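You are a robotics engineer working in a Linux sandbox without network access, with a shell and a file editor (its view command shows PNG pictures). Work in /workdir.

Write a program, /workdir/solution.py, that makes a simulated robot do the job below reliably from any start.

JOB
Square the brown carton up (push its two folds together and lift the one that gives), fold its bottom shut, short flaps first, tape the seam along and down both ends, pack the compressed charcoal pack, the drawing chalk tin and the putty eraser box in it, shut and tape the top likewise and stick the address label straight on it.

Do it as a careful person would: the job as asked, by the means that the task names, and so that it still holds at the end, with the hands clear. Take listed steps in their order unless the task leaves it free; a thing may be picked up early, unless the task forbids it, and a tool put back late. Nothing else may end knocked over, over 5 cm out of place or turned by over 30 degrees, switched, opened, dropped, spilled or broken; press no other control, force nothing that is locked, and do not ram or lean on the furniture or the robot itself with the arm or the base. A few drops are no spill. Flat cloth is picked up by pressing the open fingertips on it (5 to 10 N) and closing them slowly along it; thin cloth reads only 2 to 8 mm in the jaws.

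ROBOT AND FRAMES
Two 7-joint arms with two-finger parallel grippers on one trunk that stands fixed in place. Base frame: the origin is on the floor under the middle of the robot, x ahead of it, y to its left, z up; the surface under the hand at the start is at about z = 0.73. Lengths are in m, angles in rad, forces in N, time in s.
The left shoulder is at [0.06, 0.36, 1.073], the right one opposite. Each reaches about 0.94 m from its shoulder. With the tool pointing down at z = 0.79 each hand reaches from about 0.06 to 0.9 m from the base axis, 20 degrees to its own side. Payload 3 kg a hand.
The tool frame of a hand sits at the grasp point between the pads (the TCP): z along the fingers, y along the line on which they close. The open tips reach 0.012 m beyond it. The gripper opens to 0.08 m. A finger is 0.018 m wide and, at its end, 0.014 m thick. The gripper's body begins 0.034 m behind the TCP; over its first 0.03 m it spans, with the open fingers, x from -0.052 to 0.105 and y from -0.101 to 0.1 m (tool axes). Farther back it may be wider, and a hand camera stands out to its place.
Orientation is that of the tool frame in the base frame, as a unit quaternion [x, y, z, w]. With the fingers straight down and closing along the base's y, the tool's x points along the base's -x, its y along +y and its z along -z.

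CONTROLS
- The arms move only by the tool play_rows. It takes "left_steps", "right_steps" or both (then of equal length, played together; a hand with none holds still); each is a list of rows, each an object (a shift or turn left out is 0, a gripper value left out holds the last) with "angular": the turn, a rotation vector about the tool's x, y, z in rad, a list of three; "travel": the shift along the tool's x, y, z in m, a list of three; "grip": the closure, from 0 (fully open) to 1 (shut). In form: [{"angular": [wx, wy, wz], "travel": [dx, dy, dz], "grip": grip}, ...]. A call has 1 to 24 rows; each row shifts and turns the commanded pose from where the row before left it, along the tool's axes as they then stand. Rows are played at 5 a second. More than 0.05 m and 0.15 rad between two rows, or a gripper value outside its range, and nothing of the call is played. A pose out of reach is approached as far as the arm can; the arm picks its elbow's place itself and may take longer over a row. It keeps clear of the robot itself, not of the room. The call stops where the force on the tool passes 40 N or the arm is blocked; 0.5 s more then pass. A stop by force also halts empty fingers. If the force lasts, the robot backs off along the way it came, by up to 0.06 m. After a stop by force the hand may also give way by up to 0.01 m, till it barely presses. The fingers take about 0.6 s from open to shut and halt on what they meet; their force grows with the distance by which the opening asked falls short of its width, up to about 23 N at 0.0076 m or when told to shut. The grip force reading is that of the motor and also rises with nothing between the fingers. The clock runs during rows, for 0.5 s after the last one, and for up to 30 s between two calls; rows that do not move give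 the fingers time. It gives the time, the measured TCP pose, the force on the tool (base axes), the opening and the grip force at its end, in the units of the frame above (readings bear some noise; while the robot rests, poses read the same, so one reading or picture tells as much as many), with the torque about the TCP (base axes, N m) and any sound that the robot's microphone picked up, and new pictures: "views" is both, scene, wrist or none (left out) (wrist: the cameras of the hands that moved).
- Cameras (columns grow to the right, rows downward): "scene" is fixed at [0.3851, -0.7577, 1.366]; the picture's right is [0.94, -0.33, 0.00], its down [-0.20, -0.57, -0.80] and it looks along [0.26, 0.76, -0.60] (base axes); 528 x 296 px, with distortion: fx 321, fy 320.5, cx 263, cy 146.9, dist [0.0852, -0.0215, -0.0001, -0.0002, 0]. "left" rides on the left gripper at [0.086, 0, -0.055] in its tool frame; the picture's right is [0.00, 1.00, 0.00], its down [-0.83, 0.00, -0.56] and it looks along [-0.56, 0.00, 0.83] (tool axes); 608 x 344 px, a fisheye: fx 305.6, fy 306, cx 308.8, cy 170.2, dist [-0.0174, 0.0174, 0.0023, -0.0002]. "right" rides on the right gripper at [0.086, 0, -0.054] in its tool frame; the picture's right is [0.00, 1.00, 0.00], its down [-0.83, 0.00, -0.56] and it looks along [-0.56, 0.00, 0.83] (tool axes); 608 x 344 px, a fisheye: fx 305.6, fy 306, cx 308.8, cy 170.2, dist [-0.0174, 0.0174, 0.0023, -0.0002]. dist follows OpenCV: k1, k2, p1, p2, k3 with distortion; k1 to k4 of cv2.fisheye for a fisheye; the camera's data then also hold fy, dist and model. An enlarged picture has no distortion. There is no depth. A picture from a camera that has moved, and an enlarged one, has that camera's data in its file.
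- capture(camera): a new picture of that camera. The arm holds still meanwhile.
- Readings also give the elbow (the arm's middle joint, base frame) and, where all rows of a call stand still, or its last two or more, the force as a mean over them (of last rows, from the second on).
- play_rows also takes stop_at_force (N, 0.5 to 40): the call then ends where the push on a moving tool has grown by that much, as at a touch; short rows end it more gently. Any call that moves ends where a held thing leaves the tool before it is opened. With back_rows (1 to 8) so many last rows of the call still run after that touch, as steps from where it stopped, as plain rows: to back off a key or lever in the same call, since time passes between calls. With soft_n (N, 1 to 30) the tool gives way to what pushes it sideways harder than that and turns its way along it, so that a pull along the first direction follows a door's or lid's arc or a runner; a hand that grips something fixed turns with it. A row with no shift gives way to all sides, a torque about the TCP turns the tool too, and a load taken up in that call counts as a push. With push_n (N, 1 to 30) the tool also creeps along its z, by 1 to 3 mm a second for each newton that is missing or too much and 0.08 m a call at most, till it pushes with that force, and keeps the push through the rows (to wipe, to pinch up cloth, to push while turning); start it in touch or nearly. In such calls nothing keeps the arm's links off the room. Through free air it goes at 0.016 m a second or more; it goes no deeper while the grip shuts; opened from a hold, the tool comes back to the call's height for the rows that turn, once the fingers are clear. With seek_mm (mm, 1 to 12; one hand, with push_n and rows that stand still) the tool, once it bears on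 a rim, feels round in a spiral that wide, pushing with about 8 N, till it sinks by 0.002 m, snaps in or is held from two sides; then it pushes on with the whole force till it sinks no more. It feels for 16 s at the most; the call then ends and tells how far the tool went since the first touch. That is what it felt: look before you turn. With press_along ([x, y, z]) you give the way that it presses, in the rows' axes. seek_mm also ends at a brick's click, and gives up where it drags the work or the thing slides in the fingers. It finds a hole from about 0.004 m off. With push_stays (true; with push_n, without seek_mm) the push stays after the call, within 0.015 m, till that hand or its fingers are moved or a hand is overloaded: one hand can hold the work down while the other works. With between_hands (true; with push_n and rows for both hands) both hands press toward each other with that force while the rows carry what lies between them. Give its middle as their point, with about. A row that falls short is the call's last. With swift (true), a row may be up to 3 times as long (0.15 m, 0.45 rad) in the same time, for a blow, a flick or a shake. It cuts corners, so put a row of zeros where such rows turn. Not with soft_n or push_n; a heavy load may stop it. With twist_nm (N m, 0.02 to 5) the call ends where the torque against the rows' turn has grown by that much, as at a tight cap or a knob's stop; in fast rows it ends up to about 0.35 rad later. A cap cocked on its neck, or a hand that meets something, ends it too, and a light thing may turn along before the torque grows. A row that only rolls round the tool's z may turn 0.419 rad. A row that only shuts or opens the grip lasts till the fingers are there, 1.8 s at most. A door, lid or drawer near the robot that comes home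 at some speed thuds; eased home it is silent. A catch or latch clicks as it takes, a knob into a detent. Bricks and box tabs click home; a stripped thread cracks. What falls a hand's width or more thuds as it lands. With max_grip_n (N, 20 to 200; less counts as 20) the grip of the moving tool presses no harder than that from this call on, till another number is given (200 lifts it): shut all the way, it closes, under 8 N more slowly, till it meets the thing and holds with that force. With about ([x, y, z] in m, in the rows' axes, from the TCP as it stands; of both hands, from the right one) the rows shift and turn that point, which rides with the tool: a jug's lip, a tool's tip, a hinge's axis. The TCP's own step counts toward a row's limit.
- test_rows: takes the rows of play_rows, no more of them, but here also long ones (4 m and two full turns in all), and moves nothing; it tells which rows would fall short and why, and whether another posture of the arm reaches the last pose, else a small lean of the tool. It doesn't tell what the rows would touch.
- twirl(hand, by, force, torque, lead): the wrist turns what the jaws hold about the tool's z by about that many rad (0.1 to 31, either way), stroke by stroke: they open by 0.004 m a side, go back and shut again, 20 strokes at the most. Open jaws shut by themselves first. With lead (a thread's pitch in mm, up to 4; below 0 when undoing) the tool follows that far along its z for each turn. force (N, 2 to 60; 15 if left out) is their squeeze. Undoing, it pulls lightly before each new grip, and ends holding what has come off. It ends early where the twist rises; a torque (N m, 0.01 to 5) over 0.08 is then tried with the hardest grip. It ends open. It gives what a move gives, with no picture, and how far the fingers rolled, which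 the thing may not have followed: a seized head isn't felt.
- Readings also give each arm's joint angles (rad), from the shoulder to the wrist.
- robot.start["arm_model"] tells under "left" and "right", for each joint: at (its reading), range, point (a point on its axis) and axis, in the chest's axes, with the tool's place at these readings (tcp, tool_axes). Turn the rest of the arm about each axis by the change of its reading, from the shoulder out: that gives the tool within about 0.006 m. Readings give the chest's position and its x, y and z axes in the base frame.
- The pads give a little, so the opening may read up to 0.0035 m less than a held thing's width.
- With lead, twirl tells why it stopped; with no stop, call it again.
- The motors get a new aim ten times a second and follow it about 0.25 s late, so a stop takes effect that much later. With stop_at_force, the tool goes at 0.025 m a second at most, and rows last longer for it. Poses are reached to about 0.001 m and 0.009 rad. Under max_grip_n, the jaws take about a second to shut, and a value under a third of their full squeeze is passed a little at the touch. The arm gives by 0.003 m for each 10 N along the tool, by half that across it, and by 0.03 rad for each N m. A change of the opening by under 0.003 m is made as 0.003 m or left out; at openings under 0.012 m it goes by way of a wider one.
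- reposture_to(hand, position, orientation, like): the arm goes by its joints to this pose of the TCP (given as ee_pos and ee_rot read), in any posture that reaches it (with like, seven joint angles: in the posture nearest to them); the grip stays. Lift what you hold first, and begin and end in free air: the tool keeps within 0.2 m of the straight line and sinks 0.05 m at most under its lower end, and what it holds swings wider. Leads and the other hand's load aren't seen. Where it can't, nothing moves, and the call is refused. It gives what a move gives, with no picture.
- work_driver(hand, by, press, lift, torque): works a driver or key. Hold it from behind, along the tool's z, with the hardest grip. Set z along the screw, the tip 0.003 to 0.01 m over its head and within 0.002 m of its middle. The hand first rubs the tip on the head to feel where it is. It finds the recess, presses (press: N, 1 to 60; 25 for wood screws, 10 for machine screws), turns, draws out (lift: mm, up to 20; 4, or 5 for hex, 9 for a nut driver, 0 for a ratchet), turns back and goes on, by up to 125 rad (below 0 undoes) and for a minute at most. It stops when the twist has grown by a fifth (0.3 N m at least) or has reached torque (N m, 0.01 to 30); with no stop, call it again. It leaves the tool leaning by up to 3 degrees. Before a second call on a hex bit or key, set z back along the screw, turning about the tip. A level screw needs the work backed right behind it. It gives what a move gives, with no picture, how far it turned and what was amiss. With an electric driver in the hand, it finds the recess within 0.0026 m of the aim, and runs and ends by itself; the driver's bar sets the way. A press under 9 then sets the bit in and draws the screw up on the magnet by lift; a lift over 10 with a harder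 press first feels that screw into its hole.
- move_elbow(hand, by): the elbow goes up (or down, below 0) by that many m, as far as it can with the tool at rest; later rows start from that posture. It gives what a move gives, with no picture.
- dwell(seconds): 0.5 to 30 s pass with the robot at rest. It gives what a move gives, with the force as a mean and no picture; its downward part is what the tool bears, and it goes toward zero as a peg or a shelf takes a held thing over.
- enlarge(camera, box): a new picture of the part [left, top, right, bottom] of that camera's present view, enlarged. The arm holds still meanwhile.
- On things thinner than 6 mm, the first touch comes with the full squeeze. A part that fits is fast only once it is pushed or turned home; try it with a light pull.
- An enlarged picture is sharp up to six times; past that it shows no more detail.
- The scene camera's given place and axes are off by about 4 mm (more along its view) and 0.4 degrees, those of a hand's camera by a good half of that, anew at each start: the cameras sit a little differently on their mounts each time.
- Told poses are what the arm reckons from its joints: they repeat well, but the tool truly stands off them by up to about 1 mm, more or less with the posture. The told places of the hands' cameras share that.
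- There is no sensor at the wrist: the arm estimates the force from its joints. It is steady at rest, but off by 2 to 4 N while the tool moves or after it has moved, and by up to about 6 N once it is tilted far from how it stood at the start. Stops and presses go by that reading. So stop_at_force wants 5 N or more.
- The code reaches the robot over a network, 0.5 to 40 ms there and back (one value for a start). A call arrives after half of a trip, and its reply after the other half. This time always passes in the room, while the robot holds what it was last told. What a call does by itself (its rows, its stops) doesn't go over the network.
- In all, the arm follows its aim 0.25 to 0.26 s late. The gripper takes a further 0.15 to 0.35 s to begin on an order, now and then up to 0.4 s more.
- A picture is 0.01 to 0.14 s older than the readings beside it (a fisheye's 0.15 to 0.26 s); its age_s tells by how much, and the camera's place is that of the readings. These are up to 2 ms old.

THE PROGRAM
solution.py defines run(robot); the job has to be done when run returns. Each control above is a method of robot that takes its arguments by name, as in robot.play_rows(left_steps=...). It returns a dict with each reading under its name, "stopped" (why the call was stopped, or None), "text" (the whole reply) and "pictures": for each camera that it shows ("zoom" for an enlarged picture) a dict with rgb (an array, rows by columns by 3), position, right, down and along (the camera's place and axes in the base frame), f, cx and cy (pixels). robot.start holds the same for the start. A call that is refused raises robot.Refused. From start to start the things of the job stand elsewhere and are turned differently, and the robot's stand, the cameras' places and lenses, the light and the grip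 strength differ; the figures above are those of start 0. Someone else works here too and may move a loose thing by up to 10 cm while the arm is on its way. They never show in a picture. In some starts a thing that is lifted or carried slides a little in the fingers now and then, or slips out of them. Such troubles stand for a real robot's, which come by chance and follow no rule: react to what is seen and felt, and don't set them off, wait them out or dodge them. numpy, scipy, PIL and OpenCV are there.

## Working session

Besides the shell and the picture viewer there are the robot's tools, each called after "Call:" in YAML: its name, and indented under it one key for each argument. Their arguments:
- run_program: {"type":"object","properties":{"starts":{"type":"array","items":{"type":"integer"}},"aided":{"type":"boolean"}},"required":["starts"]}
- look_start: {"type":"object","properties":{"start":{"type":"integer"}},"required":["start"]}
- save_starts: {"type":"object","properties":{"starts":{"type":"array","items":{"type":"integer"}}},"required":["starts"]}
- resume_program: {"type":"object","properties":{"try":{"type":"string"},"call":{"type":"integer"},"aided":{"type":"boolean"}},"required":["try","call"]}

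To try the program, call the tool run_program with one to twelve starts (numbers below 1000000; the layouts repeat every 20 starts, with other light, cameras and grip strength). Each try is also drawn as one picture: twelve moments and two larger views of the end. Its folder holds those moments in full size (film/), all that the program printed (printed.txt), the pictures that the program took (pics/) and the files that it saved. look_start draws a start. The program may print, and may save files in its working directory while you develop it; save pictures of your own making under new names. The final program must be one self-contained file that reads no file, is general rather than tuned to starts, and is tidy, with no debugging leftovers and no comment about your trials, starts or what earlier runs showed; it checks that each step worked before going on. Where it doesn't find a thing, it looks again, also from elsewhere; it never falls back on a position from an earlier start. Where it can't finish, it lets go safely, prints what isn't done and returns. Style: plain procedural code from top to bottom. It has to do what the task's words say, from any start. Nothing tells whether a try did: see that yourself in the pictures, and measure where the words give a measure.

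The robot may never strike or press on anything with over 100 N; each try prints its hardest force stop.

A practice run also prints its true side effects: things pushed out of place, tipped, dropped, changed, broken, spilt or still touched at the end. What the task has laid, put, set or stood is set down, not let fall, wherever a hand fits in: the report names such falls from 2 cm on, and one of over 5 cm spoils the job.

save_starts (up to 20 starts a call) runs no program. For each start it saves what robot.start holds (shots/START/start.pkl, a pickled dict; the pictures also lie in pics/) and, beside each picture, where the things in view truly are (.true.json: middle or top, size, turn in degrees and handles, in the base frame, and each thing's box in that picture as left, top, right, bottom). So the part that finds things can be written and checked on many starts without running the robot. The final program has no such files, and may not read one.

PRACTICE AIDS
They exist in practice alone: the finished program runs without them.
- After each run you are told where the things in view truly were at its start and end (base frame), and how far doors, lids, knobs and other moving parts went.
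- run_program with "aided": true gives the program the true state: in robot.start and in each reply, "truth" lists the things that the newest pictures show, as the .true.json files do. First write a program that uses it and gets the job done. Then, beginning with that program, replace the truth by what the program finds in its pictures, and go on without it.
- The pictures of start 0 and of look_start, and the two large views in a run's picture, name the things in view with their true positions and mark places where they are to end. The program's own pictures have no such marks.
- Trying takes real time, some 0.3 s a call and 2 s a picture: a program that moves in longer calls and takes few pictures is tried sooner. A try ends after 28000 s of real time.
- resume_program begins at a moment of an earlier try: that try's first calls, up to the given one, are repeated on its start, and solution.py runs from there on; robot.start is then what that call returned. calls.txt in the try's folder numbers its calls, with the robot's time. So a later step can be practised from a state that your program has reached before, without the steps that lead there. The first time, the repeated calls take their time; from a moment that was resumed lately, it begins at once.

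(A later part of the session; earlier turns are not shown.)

```bash
cd /workdir && sed -n 1,430p src/e_steps.py
```

```text
# ---------------------------------------------------------------- making room

def survey():
    """Finds the flat carton and the free part of the table, and learns how the hands' cameras sit."""
    travel({LEFT: shift(0.38, -0.08, 1.12) @ DOWN, RIGHT: shift(0.38, -0.55, 1.12) @ DOWN})
    overview = pictures(HANDS)
    flat = search(overview, "brown", flat_shape, (0.62, -0.2, -90), 0.25, range(-90, 90, 10), 0.02)
    flat, match = fit(overview, "brown", flat_shape, flat, (0.03, 0.03, 10))
    STATE["carton"] = flat
    flat = find_flat()
    views = overview + STATE["views"] + look_at((*flat[:2], TABLE), HANDS, 105, 0.45, 46)
    numbers, match = fit(views, "brown", flat_shape, flat, (0.03, 0.03, 10), mounts=True)
    expect(match > LIKELY, "the pictures of the flat carton do not agree")
    STATE["mount"] = {hand: mount_error(error) for hand, error in zip(HANDS, numbers[3:].reshape(2, 6))}
    plan_places(overview, numbers[:3])


def find_flat():
    """The flat carton, turned so that x leads past the slot in its upper layer to the fold that lifts."""
    _, (x, y, yaw) = find_carton(0, (flat_shape, (), ()))
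    slot = np.array([[(along, side * across, 0.01) for along in np.arange(-0.038, -0.022, 0.001)]
                     for across in np.arange(0.06, 0.115, 0.005) for side in (-1, 1)])
    depth = []
    for end in (0, 180):
        light = np.concatenate([sample(view, "light", apply(placed(x, y, TABLE, yaw + end), slot)) for view in STATE["views"]])
        depth.append(np.nanmean(np.ptp(light, axis=1)))
    if depth[1] > depth[0]:
        STATE["carton"], _ = fit(STATE["views"], "brown", flat_shape, (x, y, wrap(yaw + 180)), (0.03, 0.03, 10))
    return STATE["carton"]


def plan_places(overview, flat):
    """Sets the places for each part of the work by the table's edges and the things on its left."""
    xs, ys = np.arange(0.3, 0.9, 0.005), np.arange(-1.1, 0.3, 0.005)
    grid = np.stack(np.meshgrid(xs, ys, TABLE, indexing="ij"), axis=-1)[:, :, 0]
    left, right = (sample(view, "green", grid) for view in overview)
    patch = np.ones((5, 5), np.uint8)
    green = cv2.morphologyEx((np.fmax(left, right) > 0.5).astype(np.uint8), cv2.MORPH_OPEN, patch)
    expect(green.sum() > 2000, "the table is not seen")
    front = np.percentile(xs[green.argmax(axis=0)][green.any(axis=0)], 20)
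    near = (xs > front + 0.02) & (xs < max(0.74, front + 0.25))
    right_edge = np.median(ys[green[near].argmax(axis=1)])

    on_flat = (np.abs(apply(np.linalg.inv(placed(flat[0], flat[1], 0, flat[2])), grid)[..., :2])
               < (FLAT_HALF + 0.008, ON_FLAPS + 0.008)).all(axis=-1)
    taken = cv2.morphologyEx(((left < 0.5) & ~on_flat & (ys > flat[1])).astype(np.uint8), cv2.MORPH_OPEN, patch)
    limit = min(ys[taken[near].any(axis=0)], default=ys[-1])

    STATE["place"] = {"flat": (max(0.62, front + 0.155), min(limit, 0.1) - 0.138 - FLAT_HALF, -90),
                      "folding": (max(0.59, front + 0.09), min(-0.16, limit - 0.155), ASKEW),
                      "taping": (max(0.62, front + 0.125), min(-0.17, limit - 0.215), 0),
                      "packing": (max(0.56, front + 0.08), min(-0.17, limit - 0.22), 0),
                      "turned": (max(0.56, front + 0.145), min(-0.22, limit - 0.29), 0),
                      "aside": (front + 0.225, max(right_edge + 0.113, min(-0.665, limit - 0.735)), 0)}
    STATE["tape gun"] = search(overview[1:], "red", gun_shape, (front + 0.2, -0.5, 0), 0.25, range(-180, 180, 15), 0.01)
    STATE["address label"] = (front + 0.28, limit + 0.12, 0)
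    STATE.update({name: (front + 0.12, limit + 0.11, 90) for name in GOODS})


def gun_grasp(x, y, yaw):
    return gun_frame(x, y, yaw) @ GUN_GRIP


def handle_in_view():
    """How large the held tape gun's handle looks, which changes where it slides in the jaws."""
    return np.sum(colour_map(pictures([RIGHT])[0], "red") > 0.5)


def take_gun():
    found = hover_over(RIGHT, "tape gun", "red", gun_shape, lambda *gun: raised(gun_grasp(*gun), 0.17), 0.056)
    STATE["place"].setdefault("gun's own", found)
    grasp = gun_grasp(*found)
    move(RIGHT, raised(grasp, 0.055))
    expect(not move(RIGHT, grasp, touch=12), "the hand met something over the tape gun's handle")
    expect(seize(RIGHT, "tape gun", 0.017, 0.027), "the tape gun's handle is not in the jaws")
    STATE["gun grip"], STATE["seated"] = GUN_GRIP, handle_in_view()
    move(RIGHT, raised(grasp, 0.025), speed=0.08)


def lay_gun(place):
    grasp = gun_grasp(*STATE["place"][place])
    travel({RIGHT: raised(grasp, 0.025)}, 0)
    move(RIGHT, raised(grasp, -0.001), touch=10)
    release(RIGHT, 0.056)
    STATE["tape gun"] = STATE["place"][place]
    move(RIGHT, raised(grasp, 0.17))


def gun_aside():
    rest(LEFT)
    take_gun()
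    lay_gun("aside")


def lay_out_flat():
    """Slides the flat carton under two fingertips to where both its folds can be reached."""
    goal = STATE["place"]["flat"]
    for _ in range(6):
        x, y, yaw = find_flat()
        swing = np.clip(wrap(goal[2] - yaw), -90, 90)
        if np.hypot(x - goal[0], y - goal[1]) < 0.015 and abs(swing) < 6:
            return

        def press(x, y, heading):
            return fingertip((x, y, TABLE + 0.0045), turn(Z, heading))

        start, inner = press(x, y, -swing / 2), min(x, goal[0])
        travel({LEFT: REST[LEFT], RIGHT: raised(start, 0.03)}, gap=JAWS)
        move(RIGHT, start, speed=0.03)
        radius = 0.0004 * abs(swing)      # card that is kept sliding turns more easily
        circle = [press(inner + radius * (cos(360 * share) - 1), goal[1] + radius * sin(360 * share), swing * (share - 0.5))
                  for share in np.linspace(0, 1, 9)]
        move(RIGHT, *circle, press(*goal[:2], swing / 2), speed=0.08, spin=25)
        move(RIGHT, raised(aim(RIGHT), 0.03), speed=0.08)
        STATE["carton"] = (*goal[:2], yaw + swing)
    raise Trouble("the flat carton does not slide into place")


# ---------------------------------------------------------------- making up the carton

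def squeeze_force(frame):
    return (force(RIGHT) - force(LEFT)) @ frame[:3, 0] / 2


def break_folds_open(near, lean):
    """Pushes the two folds together and lifts the far one. Tells whether it gave."""
    def flat_pose(hand, squeeze, lift=0.0):
        if hand == LEFT:
            return near @ near_fold_stop(2, squeeze)
        point = (2 * FLAT_HALF - squeeze, 0, CARD + 2 * HALF_WIDTH * sin(2) + lift)
        return near @ fingertip(point, turn(Y, lean) @ turn(Z, 90), 0, -FOLD_GAP / 2)

    def rising_pose(hand, corner, squeeze):
        return near @ fold_hold(hand, corner, squeeze, lean=lean)

    travel({hand: raised(flat_pose(hand, -0.011), 0.025) for hand in HANDS}, gap=FOLD_GAP)
    expect(not both(flat_pose, [(-0.011,)], touch=12), "a hand met something beside the flat carton")
    idle = squeeze_force(near)
    both(flat_pose, [(0.003,), (0.003, 0.018)], speed=0.025)
    for squeeze in np.arange(0.005, 0.022, 0.002):
        both(flat_pose, [(squeeze, 0.018)], speed=0.025)
        if squeeze_force(near) - idle > 22:
            break
    both(rising_pose, [(14, squeeze), (20, squeeze / 2), (26, 0.001)], speed=0.05)
    if squeeze_force(near) - idle < 10:
        return True
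    both(flat_pose, [(0.005, 0.03), (0.003,), (-0.011,)], speed=0.05)
    return False


def take_by_folds():
    """Gets the opening carton between the hands. Gives the frame of its near fold, and the angle between its walls."""
    if STATE["opened"]:
        _, (x, y, yaw, corner) = find_carton(0.05, *[(lying_shape, (corner,), (20,)) for corner in (35, 85, 60, 5)])
        if corner > 12:
            near = placed(x, y, TABLE, yaw) @ shift(-HALF_LENGTH)
            travel({hand: raised(near @ fold_hold(hand, corner, -0.008), 0.03) for hand in HANDS}, gap=FOLD_GAP)
            both(lambda hand, squeeze: near @ fold_hold(hand, corner, squeeze), [(-0.008,), (0,)], speed=0.04)
            return near, min(corner, 85)
    lay_out_flat()
    x, y, yaw = STATE["carton"]
    near = placed(x, y, TABLE, yaw) @ shift(-FLAT_HALF)
    STATE["opened"] = True
    expect(any(break_folds_open(near, lean) for lean in (25, 20, 30)), "neither fold of the flat carton gives")
    return near, 26


def square_up():
    """Opens the flat carton into a tube, and bends it past square so that it springs back to square."""
    near, first = take_by_folds()

    def pose(hand, corner, press=0.0):
        slid = near @ shift(0.0008 * max(0, min(corner, 90) - max(40, first)))
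        return slid @ fold_hold(hand, corner, press=press)

    both(pose, [(corner,) for corner in (33, 40, 50, 55, 60, 70, 80, 90) if corner > first], speed=0.075)
    move(RIGHT, pose(RIGHT, 90, 0.003), speed=0.015)
    move(LEFT, *[near @ shift(-back, 0, up) @ np.linalg.inv(near) @ aim(LEFT) for back, up in ((0.012, 0.005), (0.02, 0.04), (0.06, 0.1), (0.2, 0.25))])
    move(RIGHT, *[pose(RIGHT, corner, 0.003) for corner in range(95, 136, 5)], speed=0.05)
    call("dwell", seconds=8)
    move(RIGHT, *[pose(RIGHT, corner, 0.0025) for corner in range(130, 89, -5)], speed=0.05)
    move(RIGHT, pose(RIGHT, 90, -0.008), speed=0.01)
    STATE["carton"] = (*apply(near, (HALF_LENGTH + 0.055, 0, 0))[:2], yaw_of(near))
    _, (*_, corner) = find_carton(0.08, (lying_shape, (90,), (20,)))
    expect(abs(corner - 90) < 12, "the carton does not stay square")


def stand_up():
    """Takes the lying tube by its upper flap and stands it on end, its bottom flaps up."""
    shape, (x, y, yaw, corner, *_) = find_carton(0.08, (lying_shape, (90,), (20,)), box_form(STATE["flaps"]))
    if shape is not lying_shape:
        return
    goal = STATE["place"]["folding"]
    start = lying_frame(x, y, yaw, corner) @ shift(HALF_WIDTH * cos(corner)) @ flap_pinch(1, 0)
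    end = placed(goal[0], goal[1], TABLE + ON_FLAPS, ASKEW) @ flap_pinch(1, 0)
    rest(RIGHT)
    travel({LEFT: start @ shift(z=-0.05)}, gap=0.056)
    move(LEFT, start, speed=0.1)
    pinch_flap(LEFT)

    between = np.array([min(goal[0], 0.58), goal[1] + 0.03])
    path = []
    for pitch, share, room in ((15, 0, 0.003), (30, 0, 0.008), (45, 0, 0.01), (60, 0, 0.01),
                               (75, 0.1, 0.012), (90, 0.4, 0.015), (90, 1, 0.015)):
        height = TABLE + room + ON_FLAPS * sin(pitch) + (HALF_WIDTH + CARD) * cos(pitch)
        pose = placed(0, 0, height, yaw + share * (ASKEW - yaw)) @ turn(X, 90 - pitch) @ flap_pinch(1, 0)
        pose[:2, 3] = start[:2, 3] + (between - start[:2, 3]) * pitch / 90 + (end[:2, 3] - between) * share
        path.append(pose)
    move(LEFT, *path, speed=0.1, spin=28)
    move(LEFT, end, speed=0.025)
    release_flap(LEFT)
    STATE["carton"] = goal
    find_box()


def pinch_flap(hand):
    expect(seize(hand, "carton", 0.0015, 0.006), "the flap is not in the jaws")


def release_flap(hand):
    release(hand, 0.04)
    move(hand, aim(hand) @ shift(z=-0.05))


def box_frame(x, y, yaw):
    return placed(x, y, TABLE + (ON_BOTTOM if STATE["upright"] else ON_FLAPS), yaw)


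def box_form(flaps):
    return upright_shape if STATE["upright"] else standing_shape, (90, *flaps), (4, 10, 10, 10, 10)


def find_box():
    """The frame of the carton as it stands. Notes how far its upper flaps are folded in."""
    others = [(long, long, short, short) for long, short in FLAP_RESTS]
    _, numbers = find_carton(0.07 if STATE["upright"] else 0.14, *map(box_form, [STATE["flaps"], *others]))
    STATE["flaps"] = tuple(numbers[4:])
    return box_frame(*numbers[:3])


def carton_is_at(place, distance, angle):
    x, y, yaw = np.subtract(STATE["carton"], STATE["place"][place])
    return np.hypot(x, y) < distance and abs(yaw) < angle


def carry(place):
    """Takes the standing carton by its right flap to a place."""
    find_box()
    if carton_is_at(place, 0.012, 5):
        return
    start, goal = np.array(STATE["carton"]), np.array(STATE["place"][place])
    grasp = flap_pinch(-1, -STATE["flaps"][1])
    lift = 0 if STATE["packed"] else 0.004
    travel({LEFT: REST[LEFT], RIGHT: box_frame(*start) @ grasp @ shift(z=-0.05)}, gap=0.048)
    move(RIGHT, box_frame(*start) @ grasp, speed=0.1)
    pinch_flap(RIGHT)
    move(RIGHT, *[raised(box_frame(*spot), lift) @ grasp for spot in np.linspace(start, goal, 5)],
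         box_frame(*goal) @ grasp, speed=0.075, spin=23)
    release_flap(RIGHT)
    STATE["carton"] = goal
    find_box()
    expect(carton_is_at(place, 0.03, 12), "the carton did not follow the hand")


def fold_short_flaps():
    """Both hands bend the short flaps well past level, so that they spring back to level."""
    carry("folding")
    box = box_frame(*STATE["carton"])

    def pose(hand, angle):
        return box @ short_flap_push(hand, angle)

    travel({hand: raised(pose(hand, -25), 0.05) for hand in HANDS}, TABLE + 0.33, JAWS)
    both(pose, [(angle,) for angle in (-25, *range(0, 111, 10))], speed=0.05)
    for gap in (JAWS, 0.066, 0.052, 0.041, 0.034, 0.028, 0.0235):      # a flap that is flung past its hold sets less
        play({hand: [box @ short_flap_pinch(hand)] for hand in HANDS}, speed=0.05, gap=gap)
    call("dwell", seconds=8)
    for gap in (0.04, 0.06, JAWS):
        play({hand: [aim(hand)] for hand in HANDS}, gap=gap)
    both(pose, [(angle,) for angle in range(110, 59, -10)], speed=0.1)
    STATE["flaps"] = (*STATE["flaps"][:2], 88, 88)
    find_box()
    expect(min(STATE["flaps"][2:]) > 70, "a short flap does not stay down")


def fold_long_flaps():
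    carry("taping")
    box = box_frame(*STATE["carton"])
    first = min(STATE["flaps"][:2]) - 22

    def pose(hand, angle):
        return box @ long_flap_push(hand, angle, np.interp(angle, (0, 90), (0.06, 0.05)))

    travel({hand: box @ long_flap_push(hand, first, 0.11) for hand in HANDS}, gap=0.072)
    both(pose, [(angle,) for angle in np.linspace(first, 93, 11)], speed=0.05)
    call("dwell", seconds=8)
    both(pose, [(angle,) for angle in (75, 60, 45, 30)], speed=0.1)
    STATE["flaps"] = (53, 53, 88, 88)
    find_box()
    expect(min(STATE["flaps"][:2]) > 40, "a long flap does not stay down")


def slide_carton(*goals):
    """Draws the carton along under two fingertips on its shut flaps."""
    path = [box_frame(*spot) @ seam_hold(-0.007, 0) for spot in (STATE["carton"], *goals)]
    travel({LEFT: REST[LEFT], RIGHT: raised(path[0], 0.067)}, gap=0.064)
    move(RIGHT, *path, raised(path[-1], 0.067), speed=0.04, spin=15)
    STATE["carton"] = goals[-1]
    find_box()


def clearing():
    return np.add(STATE["place"]["aside"][:2], (0, 0.08))


def slide_gun(x, y, yaw):
    """Slides the lying tape gun under two fingertips to the free part of the table, and swings its handle round."""
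    def press(x, y, heading, height=-0.006):
        return placed(x, y, TABLE + 2 * ROLL_HEIGHT + height, heading) @ fingertip(0 * Z, turn(Y, -lean_to_reach(x, y)), FINGER_HALF)

    swing = np.clip(-yaw, -90, 90)
    travel({RIGHT: press(x, y, 0, 0.03)}, gap=0.05)
    move(RIGHT, press(x, y, 0), speed=0.03)
    move(RIGHT, press(x, clearing()[1], 0), press(*clearing(), 0), press(*clearing(), swing), press(*clearing(), swing, 0.04),
         speed=0.08, spin=25)
    STATE["tape gun"] = (*clearing(), yaw + swing)


def stands(tilt):
    return abs(sin(tilt)) > 0.7


def pinch_gun(x, y, yaw, tilt):
    """Lifts a fallen tape gun by its handle, or by its roll if it stands on that. Gives the hand's pose on the gun."""
    frame = gun_frame(x, y, yaw, tilt)
    on_handle = apply(frame, HANDLE - 0.03 * X * (cos(tilt) < 0))
    point = frame[:3, 3] + (ROLL_RADIUS - TIP) * Z if stands(tilt) else on_handle
    upright = placed(*point, yaw if abs(yaw) < 110 else yaw + 180) @ DOWN
    grasp = shift(*point) @ turn(Y, -lean_to_reach(*point[:2])) @ shift(*-point) @ upright
    travel({RIGHT: grasp @ shift(z=-0.06)}, gap=JAWS)
    expect(not move(RIGHT, grasp, touch=12), "the hand met something over the fallen tape gun")
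    expect(seize(RIGHT, "tape gun", 0.015, 0.07), "the fallen tape gun is not in the jaws")
    move(RIGHT, raised(grasp, 0.03), speed=0.1)
    return np.linalg.inv(frame) @ (upright if stands(tilt) else grasp)


def set_gun_down(end, height, spot):
    travel({RIGHT: raised(end, 0.02)}, height)
    move(RIGHT, end, touch=10)
    release(RIGHT, JAWS)
    STATE["tape gun"] = spot
    move(RIGHT, aim(RIGHT) @ shift(z=-0.07), speed=0.04)


def turn_gun_over(x, y, yaw, tilt, pitch):
    """Turns a fallen tape gun from its wrong side up on to its roll, or from its roll down on to its right side."""
    hold = pinch_gun(x, y, yaw, tilt)
    tip = 52 if stands(tilt) else 80
    yaw = -30 if abs(yaw) < 110 else -80
    end = gun_frame(*clearing(), yaw, tilt + tip) @ hold
    end = raised(end, max(0, TABLE + 0.105 * sin(tip) - 0.034 * cos(tip) - end[2, 3]))
    move(RIGHT, within_reach(RIGHT, shift(y=clearing()[1] - y) @ aim(RIGHT)), speed=0.1)
    set_gun_down(end, TABLE + 0.13, (*clearing(), yaw + pitch))


def lift_gun_across(x, y, yaw, tilt):
    """Lifts a fallen tape gun, as it is, over the carton to its place aside."""
    hold = pinch_gun(x, y, yaw, tilt)
    spot = (*STATE["place"]["aside"][:2], 0 if abs(yaw) < 110 else 180)
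    move(RIGHT, within_reach(RIGHT, raised(aim(RIGHT), 0.25)), speed=0.1)
    set_gun_down(gun_frame(*spot, tilt) @ hold, TABLE + 0.37, spot)


def ready_gun():
    """Leaves the carton at its place for taping, and well to its right the tape gun, on its side and handle first."""
    left, front, right = (np.add(STATE["place"]["packing"], (0, aside, 0)) for aside in (0.1, 0, -0.25))
    for _ in range(12):
        rest(LEFT)
        x, y, yaw, tilt, pitch = find_gun()
        handle = apply(gun_frame(x, y, yaw, tilt, pitch), HANDLE)
        room_from = max(y, handle[1]) + 0.125 + HALF_WIDTH      # a carton left of this leaves room for the hand
        if room_from > left[1] + 0.015 and STATE["carton"][1] > right[1] + 0.03:
            slide_carton(front, right)
        elif room_from > left[1] + 0.015:
            lift_gun_across(x, y, wrap(yaw), tilt)
        elif STATE["carton"][1] < np.clip(room_from, front[1] - 0.1, left[1] - 0.03):
            slide_carton(left)
        elif not stands(tilt) and (abs(wrap(yaw)) > 75 or lean_to_reach(*handle[:2]) > 0
                                   or room_from > STATE["place"]["taping"][1] - 0.025):
            slide_gun(x, y, wrap(yaw))
        elif cos(tilt) < 0.7:
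            turn_gun_over(x, y, wrap(yaw), tilt, pitch)
        elif not carton_is_at("taping", 0.025, 12):
            slide_carton(STATE["place"]["taping"])
        else:
            return
    raise Trouble("the tape gun cannot be set right")


def looks_taped(views, box, points, least):
    """Tells whether some points on the carton's middle line look by that much more like tape than the card beside them."""
    gains = []
    for view in views:
        middle, left, right = sample(view, "tape", apply(box, [np.add(points, (0, aside, 0)) for aside in (0, 0.05, -0.05)]))
        gains.append(middle - (left + right) / 2)
    print("GAINS", np.round(np.fmax.reduce(gains), 2)[::2])  # dbg
    return np.mean(np.fmax.reduce(gains) > least) > 0.85


def gun_pose(along, height, lean, aside=0.0):
    return box_frame(*STATE["carton"]) @ shift(y=-aside) @ roller_at(along, height, lean) @ STATE["gun grip"]


def roll(*spots, **options):
    move(RIGHT, *[gun_pose(*spot) for spot in spots], **options)
    expect(reading(RIGHT, "opening") < 0.0245, "the tape gun has twisted in the jaws")


def press_on_wall(end, height, lean):
    """Brings the roller against an end wall till it presses, or as hard as the jaws can. Tells where it is aimed then."""
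    idle = reading(RIGHT, "moment")[1]
    lever = (roller_at(0, 0, lean) @ shift(*HANDLE))[2, 3] - LID
    for along in end * np.arange(0.118, 0.111, -0.002):
        roll(*[(along, height, lean)] * 2, speed=0.03)
        print("PRESS", round(along, 3), round(end * (idle - reading(RIGHT, "moment")[1]) / lever, 1), reading(RIGHT, "opening"), reading(RIGHT, "grasp_force"))  # dbg
        if end * (idle - reading(RIGHT, "moment")[1]) / lever > 5:
            break
    return along
```

```bash
cd /workdir && sed -n 430,860p src/e_steps.py
```

```text
def press_on_lid(along):
    """Lowers the roller till it presses. That tells where along its handle the gun is held."""
    idle = force(RIGHT)[2]
    for height in np.arange(0.012, -0.003, -0.0015):
        roll(*[(along, height, 0)] * 2)
        if force(RIGHT)[2] - idle > 6:
            STATE["gun grip"] = shift(0.009 - height) @ STATE["gun grip"]
            return
    raise Trouble("the roller does not meet the carton")


def cut_tape(along, height):
    """Tilts the gun back till its blade parts the tape."""
    STATE["heard"] = ""
    for lean in (46, 41, 37, 33, 29):
        roll((along - 0.005, height, lean), spin=15)
        if "snap" in STATE["heard"]:
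            break
    roll((-0.14, height, lean), (-0.17, -0.03, 30), (-0.17, 0.02, 30, 0.2), speed=0.1)


def run_gun(gun_place):
    """The left hand holds the flaps down while the right one runs the gun up the far wall, along and down the near one."""
    box = box_frame(*STATE["carton"])
    beside = gun_grasp(box[0, 3] + 0.075, box[1, 3] - 0.27, 0)
    low = -TOP_TAPE_END if STATE["upright"] else -BOTTOM_TAPE_END
    travel({LEFT: box @ seam_hold(0.06)}, gap=0.064)
    move(LEFT, box @ seam_hold(-0.007), speed=0.05)
    take_gun()
    move(RIGHT, raised(beside, 0.025))
    move(RIGHT, raised(beside, 0.11), gun_pose(0.09, -0.03, 0, 0.22), speed=0.1)
    roll((0.145, -0.03, 0, 0.15), (0.145, -0.03, 11), *[(0.135, low, 11)] * 2)
    expect(abs(handle_in_view() - STATE["seated"]) < 0.12 * STATE["seated"], "the tape gun has slid in the jaws", Slip)
    STATE["heard"] = ""
    wall = press_on_wall(1, low, 11)
    wall -= 0.007 * (wall < 0.115)      # weak jaws press hardest while they keep yielding
    roll((wall, 0.003, 11), (wall, 0.015, 8), (0.103, 0.015, 0), (0.103, 0.015, 0), speed=0.04, spin=20)
    expect("rip" in STATE["heard"], "the tape did not take on the carton's far end")
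    press_on_lid(0.103)
    roll((0.06, 0.009, 0), speed=0.04)

    move(LEFT, box @ seam_hold(0.007), speed=0.02)
    move(LEFT, box @ shift(-0.02) @ seam_hold(0.06), box @ side_hold(0.06), box @ side_hold(0.02))
    move(LEFT, box @ side_hold(-0.009), speed=0.03)
    roll((0, 0.009, 0), (-0.06, 0.007, 25), (-0.106, 0.004, 62), (-0.121, 0.004, 62), (-0.128, -0.001, 68),
         *[(-0.129, -0.009, 74)] * 2, speed=0.05, spin=23)
    wall = press_on_wall(-1, -0.009, 74)
    roll((wall, low, 74), speed=0.04)
    cut_tape(wall, low)
    STATE["flaps"] = (90, 90, 90, 90)
    move(RIGHT, raised(beside, 0.15), raised(beside, 0.025), speed=0.12)
    lay_gun(gun_place)
    move(LEFT, box @ side_hold(0.015), speed=0.05)
    move(LEFT, box @ side_hold(0.11))


def seam_is_taped():
    box = find_box()
    seam = [(along, 0, LID) for along in np.arange(-0.1, 0.101, 0.01)]
    near, far = ([(end * (HALF_LENGTH + CARD), 0, LID - down) for down in np.arange(0.012, 0.036, 0.003)] for end in (-1, 1))
    return (min(STATE["flaps"][:2]) > 68 and all(looks_taped(STATE["views"], box, part, 0.15) for part in (seam, near))
            and looks_taped(look_at(apply(box, far[-1]), [RIGHT], 110, 0.27, 35), box, far, 0.07))


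def tape_seam(gun_place):
    if seam_is_taped():
        return
    ready_gun()
    run_gun(gun_place)
    expect(seam_is_taped(), "the tape does not cover the seam and both ends")


def put_gun(place):
    """Makes sure that the tape gun lies at a place."""
    for _ in range(3):
        distance, angle = apart(gun_frame(*find_gun()), gun_frame(*STATE["place"][place]))
        if distance < 0.02 and angle < 12:
            return
        ready_gun()
        take_gun()
        lay_gun(place)
    raise Trouble("the tape gun does not come to lie in its place")


def turn_over():
    """Both hands squeeze the long walls between their fingertips and roll the carton onto its taped bottom."""
    start = np.array(STATE["carton"])
    goal = np.array([*STATE["place"]["turned"][:2], start[2]])
    high = 0.112
    low = ON_FLAPS + LID - high

    def pose(hand, height, gap, roll, lean):
        x, y, yaw = start + (goal - start) * roll / 180
        return placed(x, y, TABLE + height, yaw) @ wall_press(hand, gap, roll, lean)

    travel({hand: pose(hand, 0.26, 0.05, 0, 45) for hand in HANDS}, gap=0.068)
    both(pose, [(high + 0.075, 0.015, 0, 15), (high, 0.01, 0, 12)])
    both(pose, [(high, -0.005, 0, 12)], speed=0.03)
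    both(pose, [(0.13, -0.005, 0, 12), (0.18, -0.005, 0, 0)], speed=0.075, spin=23)
    both(pose, [(0.18, -0.005, roll, 0) for roll in range(15, 181, 15)], spin=28)
    both(pose, [(0.14, -0.005, 180, -12), (low + 0.01, -0.005, 180, -12)], speed=0.1, spin=23)
    both(pose, [(low - 0.001, -0.005, 180, -12), (low, 0.01, 180, -12)], speed=0.02)
    both(pose, [(low + 0.02, 0.04, 180, -22), (0.25, 0.08, 180, -22)])
    STATE.update(carton=goal, flaps=(0, 0, 0, 0), upright=True)
    find_box()


def spread_long_flaps():
    """Bends the long flaps outward, so that a hand fits between them."""
    carry("packing")
    box = box_frame(*STATE["carton"])

    def pose(hand, outward, reach=0.06):
        return box @ long_flap_spread(hand, outward, reach)

    travel({hand: raised(pose(hand, -18), 0.05) for hand in HANDS}, gap=0.072)
    both(pose, [(-18, 0.066)], speed=0.1)
    both(pose, [(outward,) for outward in (0, 15, 30, 45, 60, 75, 85)], speed=0.075)
    call("dwell", seconds=6)
    both(pose, [(outward,) for outward in (70, 55, 40, 25)], speed=0.1)
    STATE["flaps"] = (-49, -49, 0, 0)
    find_box()
    expect(max(STATE["flaps"][:2]) < -35, "a long flap does not stay open")


# ---------------------------------------------------------------- packing and labelling

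def find_label():
    find_small(LEFT, "address label", "white", sheet_shape(*LABEL_SIZE, LABEL_TOP))


def goods_frame(name):
    x, y, yaw = STATE[name]
    return placed(x, y, STATE["foot"].get(name, LABEL_TOP), wrap(yaw - 45, 180) + 45)


def stack_top():
    return TABLE + CARD + sum(GOODS[name][1][2] for name in STATE["packed"])


def find_dropped(name):
    """Finds out from two sides whether a thing has come to lie on the board, on the table or in the carton."""
    views = []
    for heading, distance, reach in ((0, 0.38, 0.2), (60, 0.38, 0.2), (-30, 0.45, 0.3), (90, 0.45, 0.3)):
        views = views[-1:] + look_at((*STATE[name][:2], TABLE + 0.03), [LEFT], heading, distance, 64)
        if len(views) > 1:
            fits = {foot: spot(views, GOODS[name][0], goods_shape(name, foot), STATE[name], (0.03, 0.03, 20),
                               reach, range(-90, 90, 15), 0.01) for foot in (BOARD, TABLE, stack_top())}
            foot = max(fits, key=lambda foot: fits[foot][1])
            if fits[foot][1] > LIKELY:
                STATE[name], STATE["foot"][name] = fits[foot][0], foot
                return
    raise Trouble(f"the {name} is not to be seen")


def way_clear(name, neighbours, margin):
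    """The shortest shift of a thing, along its own axes, that leaves room for the fingers beside it."""
    length, width, _ = GOODS[name][1]
    needed = np.array([(x, side * (width / 2 + 0.024), 0) for x in (-0.012, 0.012) for side in (-1, 1)]
                      + [(x, side * (width / 2 - margin), 0) for x in np.linspace(-length / 2, length / 2, 5) for side in (-1, 1)])
    shifts = sorted(((x / 400, y / 400, 0) for x in range(-24, 25) for y in range(-20, 21)), key=np.linalg.norm)
    for step in shifts:
        if not any((np.abs(apply(np.linalg.inv(frame) @ goods_frame(name), needed + step)[:, :2]) < half + margin).all(axis=1).any()
                   for frame, half in neighbours):
            return step
    raise Trouble(f"there is no room to take the {name}")


def neighbours_of(name, views):
    """The frames and half sizes of what stands round a thing. The label counts as larger: it is up where the fingers widen."""
    neighbours = [(goods_frame("address label"), np.divide(LABEL_SIZE, 2) + 0.013)]
    for other, (colour, size) in GOODS.items():
        if other != name and other not in STATE["packed"]:
            numbers, match = spot(views, colour, goods_shape(other, BOARD), STATE[other], (0.03, 0.03, 20), 0.13, range(-90, 90, 15), 0.01)
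            if match > LIKELY:
                STATE[other] = numbers
                neighbours.append((goods_frame(other), np.divide(size[:2], 2)))
    STATE.setdefault("board", np.mean([STATE[other][0] for other in GOODS]))
    return neighbours


def lettering(view, frame, name):
    """The print on top of a thing that is taken to be at a frame, less what stays the same along its length."""
    length, width, height = GOODS[name][1]
    grid = np.meshgrid(np.arange(0.004 - length / 2, length / 2 - 0.004, 0.0005),
                       np.arange(0.004 - width / 2, width / 2 - 0.004, 0.0005), height)
    light = sample(view, "light", apply(frame, np.stack(grid, axis=-1)[:, :, 0]))
    return np.nan_to_num(cv2.blur(light, (3, 5)) - cv2.blur(light, (21, 5)))


def is_centred(name, hold):
    """Tells whether a thing's middle is between the jaws, by matching its print with the last look from above.

    Each mismatch lowers the bar, since a poor camera never gives a good match.
    """
    before, view = lettering(STATE["views"][0], goods_frame(name), name), pictures([LEFT])[0]
    likeness = []
    for along in np.arange(-0.007, 0.0071, 0.0005):
        for aside in (-0.002, 0, 0.002):
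            now = lettering(view, tool(LEFT) @ np.linalg.inv(hold) @ shift(along, aside), name)
            likeness.append(np.sum(before * now) / (np.linalg.norm(before[now != 0]) * np.linalg.norm(now[before != 0]) + 1e-9))
    print("LIKE", name, round(max(likeness), 2), np.argmax(likeness) // 3 / 2 - 7, np.argmax(likeness) % 3)  # dbg
    centred = max(likeness) > 0.45 - 0.06 * STATE["mismatches"][name]
    STATE["mismatches"][name] += not centred
    return centred


def take_goods(name, hold):
    """Picks a thing up and tells where. If a neighbour is too close to it, first slides it clear under the fingertips."""
    colour, (_, width, height) = GOODS[name]
    foot = STATE["foot"][name]

    def grasp_of(x, y, yaw):
        return shift(x, y, foot + 0.012) @ turn(Y, bank) @ placed(0, 0, -0.012, wrap(yaw - 45, 180) + 45) @ hold

    def on_top(step, clearance):
        return goods_frame(name) @ fingertip(np.add(step, (0, 0, height + clearance)), shift())

    for _ in range(4):
        neighbours = neighbours_of(name, find_small(LEFT, name, colour, goods_shape(name, foot)))
        bank = 3 * np.sign(STATE["board"] - STATE[name][0]) * (foot == BOARD)     # to clear the board's rim
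        grasp = grasp_of(*hover_over(LEFT, name, colour, goods_shape(name, foot),
                                     lambda *item: raised(grasp_of(*item), 0.12), width + 0.016))
        if any(way_clear(name, neighbours, 0)):
            step = way_clear(name, neighbours, 0.003)
            move(LEFT, on_top(0 * Z, 0.025), gap=0.016)
            move(LEFT, on_top(0 * Z, 0.004), speed=0.04)
            move(LEFT, on_top(0 * Z, -0.0015), speed=0.007)
            move(LEFT, on_top(step, -0.0015), on_top(step, 0.01), speed=0.015)
            continue
        move(LEFT, raised(grasp, 0.025))
        move(LEFT, grasp, touch=10)
        if tool(LEFT)[2, 3] < grasp[2, 3] + 0.004 and is_centred(name, hold) and seize(LEFT, name, width - 0.005, width + 0.005):
            move(LEFT, raised(grasp, 0.03), speed=0.075)
            return grasp
        set_jaws(LEFT, width + 0.016)
    raise Trouble(f"the {name} does not come into the jaws")


def pack(name):
    """Sets a thing on the stack in the carton's middle, where the short flaps swing past it."""
    colour, (_, width, height) = GOODS[name]
    hold = fingertip((0, 0, height - 0.011), turn(Y, 15 if len(STATE["packed"]) < 2 else 10))
    find_box()
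    if name not in STATE["foot"]:
        find_dropped(name)
    rest(RIGHT)
    if not STATE["packed"]:
        find_label()
    grasp = take_goods(name, hold)

    x, y, yaw = STATE["carton"]
    inside = placed(x, y, stack_top(), yaw + 90) @ shift(0.003)
    travel({LEFT: raised(inside @ hold, TABLE + 0.2 - stack_top())}, TABLE + 0.22)
    if not is_centred(name, hold):
        travel({LEFT: raised(grasp, 0.04)}, TABLE + 0.22)
        move(LEFT, grasp, touch=8)
        release(LEFT, width + 0.016)
        raise Slip(f"the {name} has slid in the jaws")
    move(LEFT, raised(inside @ hold, 0.08))
    move(LEFT, raised(inside @ hold, 0.02), speed=0.05)
    move(LEFT, raised(inside @ hold, -0.0005), touch=8)
    release(LEFT, width + 0.016)
    STATE[name] = (x, y, yaw + 90)
    del STATE["foot"][name]
    move(LEFT, raised(inside @ hold, 0.08), speed=0.075)
    travel({LEFT: raised(inside @ hold, 0.17)}, 0, JAWS)
    _, match = fit(pictures([LEFT]), colour, goods_shape(name, stack_top()), STATE[name], (0.03, 0.03, 20))
    expect(match > 0.3, f"the {name} is not seen in the carton")
    STATE["packed"].append(name)


def take_label():
    """Takes the label by the tab that overhangs its feeder. The lower pad lifts the tab along its arc, since it sticks."""
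    name, shape, pitch, gap = "address label", sheet_shape(*LABEL_SIZE, LABEL_TOP), 48, 0.03

    def grasp_of(x, y, yaw):
        return label_hold(placed(x, y, LABEL_TOP + 0.001, wrap(yaw, 180)) @ shift(-LABEL_TAB / 2), pitch)

    def hover_of(*label):
        return raised(grasp_of(*label) @ shift(z=-0.07), 0.06)

    rest(RIGHT)
    find_label()
    grasp = grasp_of(*hover_over(LEFT, name, "white", shape, hover_of, JAWS))
    back = -turn(Z, wrap(STATE[name][2], 180))[:3, 0]
    arc = [grasp @ shift(0, gap / 2 - LABEL_TAB * sin(angle), LABEL_TAB * (1 - cos(angle))) for angle in (pitch, 36, 24)]
    move(LEFT, shift(*0.035 * back) @ arc[0], gap=gap)
    move(LEFT, *arc, speed=0.02)
    move(LEFT, grasp, gap=0.012)
    expect(set_jaws(LEFT, 0) < 0.003, "the jaws met something at the label")
    move(LEFT, shift(*0.01 * back + 0.03 * Z) @ grasp, speed=0.04)
    move(LEFT, *[shift(*0.04 * back + 0.12 * Z) @ grasp] * 2, speed=0.1)
    _, match = fit(pictures([LEFT]), "white", shape, STATE[name], (0.03, 0.03, 20))
    expect(match < LIKELY, "the label has stayed on its feeder")


def label_place():
    return box_frame(*STATE["carton"]) @ shift(0, HALF_WIDTH / 2, LID)


def check_label():
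    find_box()
    top = label_place()
    shape = sheet_shape(*LABEL_SIZE, top[2, 3])
    (_, _, yaw), match = spot(STATE["views"], "white", shape, (*top[:2, 3], yaw_of(top)), (0.03, 0.03, 20))
    expect(match > LIKELY and abs(wrap(yaw - yaw_of(top), 180)) < 8, "the label is not straight on the carton")


def lay_label():
    """Lays the label on the left flap. The right hand holds it there while the left one draws its pad off the glue."""
    top = label_place()

    def lay(slope, pitch):
        return label_hold(top @ shift(0.05 - 2 * LABEL_TAB * cos(slope), 0, 2 * LABEL_TAB * sin(slope) - 0.002), pitch)

    def pin(height, aside=0.0):
        return top @ shift(y=-aside) @ label_pin(height)

    travel({RIGHT: pin(0.06, 0.12)}, gap=JAWS)
    travel({LEFT: raised(lay(50, 42), 0.015)}, TABLE + 0.24, 0)
    move(LEFT, lay(50, 42), lay(35, 48), lay(20, 53), lay(10, 55), lay(0, 55), speed=0.04, spin=14)
    move(RIGHT, pin(0.015), speed=0.1)
    move(RIGHT, pin(-0.0055), touch=12)
    set_jaws(LEFT, 0.016)
    move(LEFT, shift(*top[:3, :3] @ (-0.036, 0, 0.006)) @ aim(LEFT), speed=0.02)
    move(LEFT, shift(*top[:3, :3] @ (-0.02, 0, 0.08)) @ aim(LEFT))
    move(RIGHT, pin(0.02), pin(0.06, 0.12), speed=0.1)
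    check_label()


def press_label():
    def press(along, height):
        return label_place() @ fingertip((along, 0, height), turn(X, -10))

    travel({LEFT: press(LABEL_TAB, 0.02), RIGHT: REST[RIGHT]}, gap=0)
    for along in (LABEL_TAB, 0, -LABEL_TAB):
        move(LEFT, press(along, 0.015))
        move(LEFT, press(along, -0.005), touch=15)
        call("dwell", seconds=1)
        move(LEFT, press(along, 0.015), speed=0.04)
    check_label()


# ---------------------------------------------------------------- the job

def let_go():
    """Sets down whatever a hand holds, and takes the hands clear."""
    if reading(LEFT, "elbow")[1] > 0.41:
        call("move_elbow", hand=LEFT, by=0.08)
    if STATE["held"][RIGHT] == "tape gun":
        above = raised(aim(RIGHT), 0.08)
        move(RIGHT, above, shift(y=min(0, STATE["carton"][1] - 0.22 - above[1, 3])) @ above, speed=0.08)
        lay_gun("aside")
    for hand in HANDS:
        if STATE["held"][hand]:
            move(hand, raised(aim(hand), -0.3), touch=6)
            STATE["foot"].pop(STATE["held"][hand], None)
            STATE[STATE["held"][hand]] = (*tool(hand)[:2, 3], STATE[STATE["held"][hand]][2])
            release(hand, JAWS)
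    lifted = {hand: within_reach(hand, raised(tool(hand), 0.01)) for hand in HANDS}
    play({hand: [pose, within_reach(hand, pose @ shift(z=-0.03))] for hand, pose in lifted.items()}, speed=0.08)
    rest(*HANDS)


JOB = (("find the carton", survey),
       ("put the tape gun aside", gun_aside),
       ("square the carton up", square_up),
       ("stand the carton on end", stand_up),
       ("fold the bottom's short flaps", fold_short_flaps),
       ("fold the bottom's long flaps", fold_long_flaps),
       ("tape the bottom", lambda: tape_seam("aside")),
       ("lay the tape gun aside", lambda: put_gun("aside")),
       ("turn the carton over", turn_over),
       ("open the top", spread_long_flaps),
       *((f"pack the {name}", lambda name=name: pack(name)) for name in GOODS),
       ("fold the top's short flaps", fold_short_flaps),
       ("fold the top's long flaps", fold_long_flaps),
       ("tape the top", lambda: tape_seam("gun's own")),
       ("take the label", take_label),
       ("lay the label on the carton", lay_label),
       ("press the label on", press_label),
       ("put the tape gun back", lambda: put_gun("gun's own")),
       ("take the hands clear", lambda: rest(*HANDS)))


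def begin(robot):
    STATE.update(robot=robot, readings=dict(robot.start), heard="", packed=[], green={}, held=dict.fromkeys(HANDS),
                 width={}, foot=dict.fromkeys(GOODS, BOARD), opened=False, upright=False, flaps=(0, 0, 0, 0),
                 mismatches=dict.fromkeys(GOODS, 0), mount={hand: np.eye(4) for hand in HANDS})
    STATE["aim"] = {hand: tool(hand) for hand in HANDS}
    STATE["arm model"] = robot.start["arm_model"]


def trouble_in(step):
    try:
        step()
    except (Trouble, STATE["robot"].Refused, ValueError, IndexError) as trouble:
        print("Trouble:", trouble)
        return trouble
    return None


def attempt(step):
    """Tries a step till it works. Slips come by chance, so they count for less than other troubles."""
    patience = 12
    while patience > 0:
        trouble = trouble_in(step)
        if trouble is None:
            return True
        patience -= 1 if isinstance(trouble, Slip) else 3
        for _ in range(3):
            if not trouble_in(let_go):
                break
    return False


def run(robot):
    begin(robot)
    for index, (_, step) in enumerate(JOB):
        if not attempt(step):
            print("Not done:", "; ".join(name for name, _ in JOB[index:]))
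            return
    print("The carton is packed, taped and labelled.")
```

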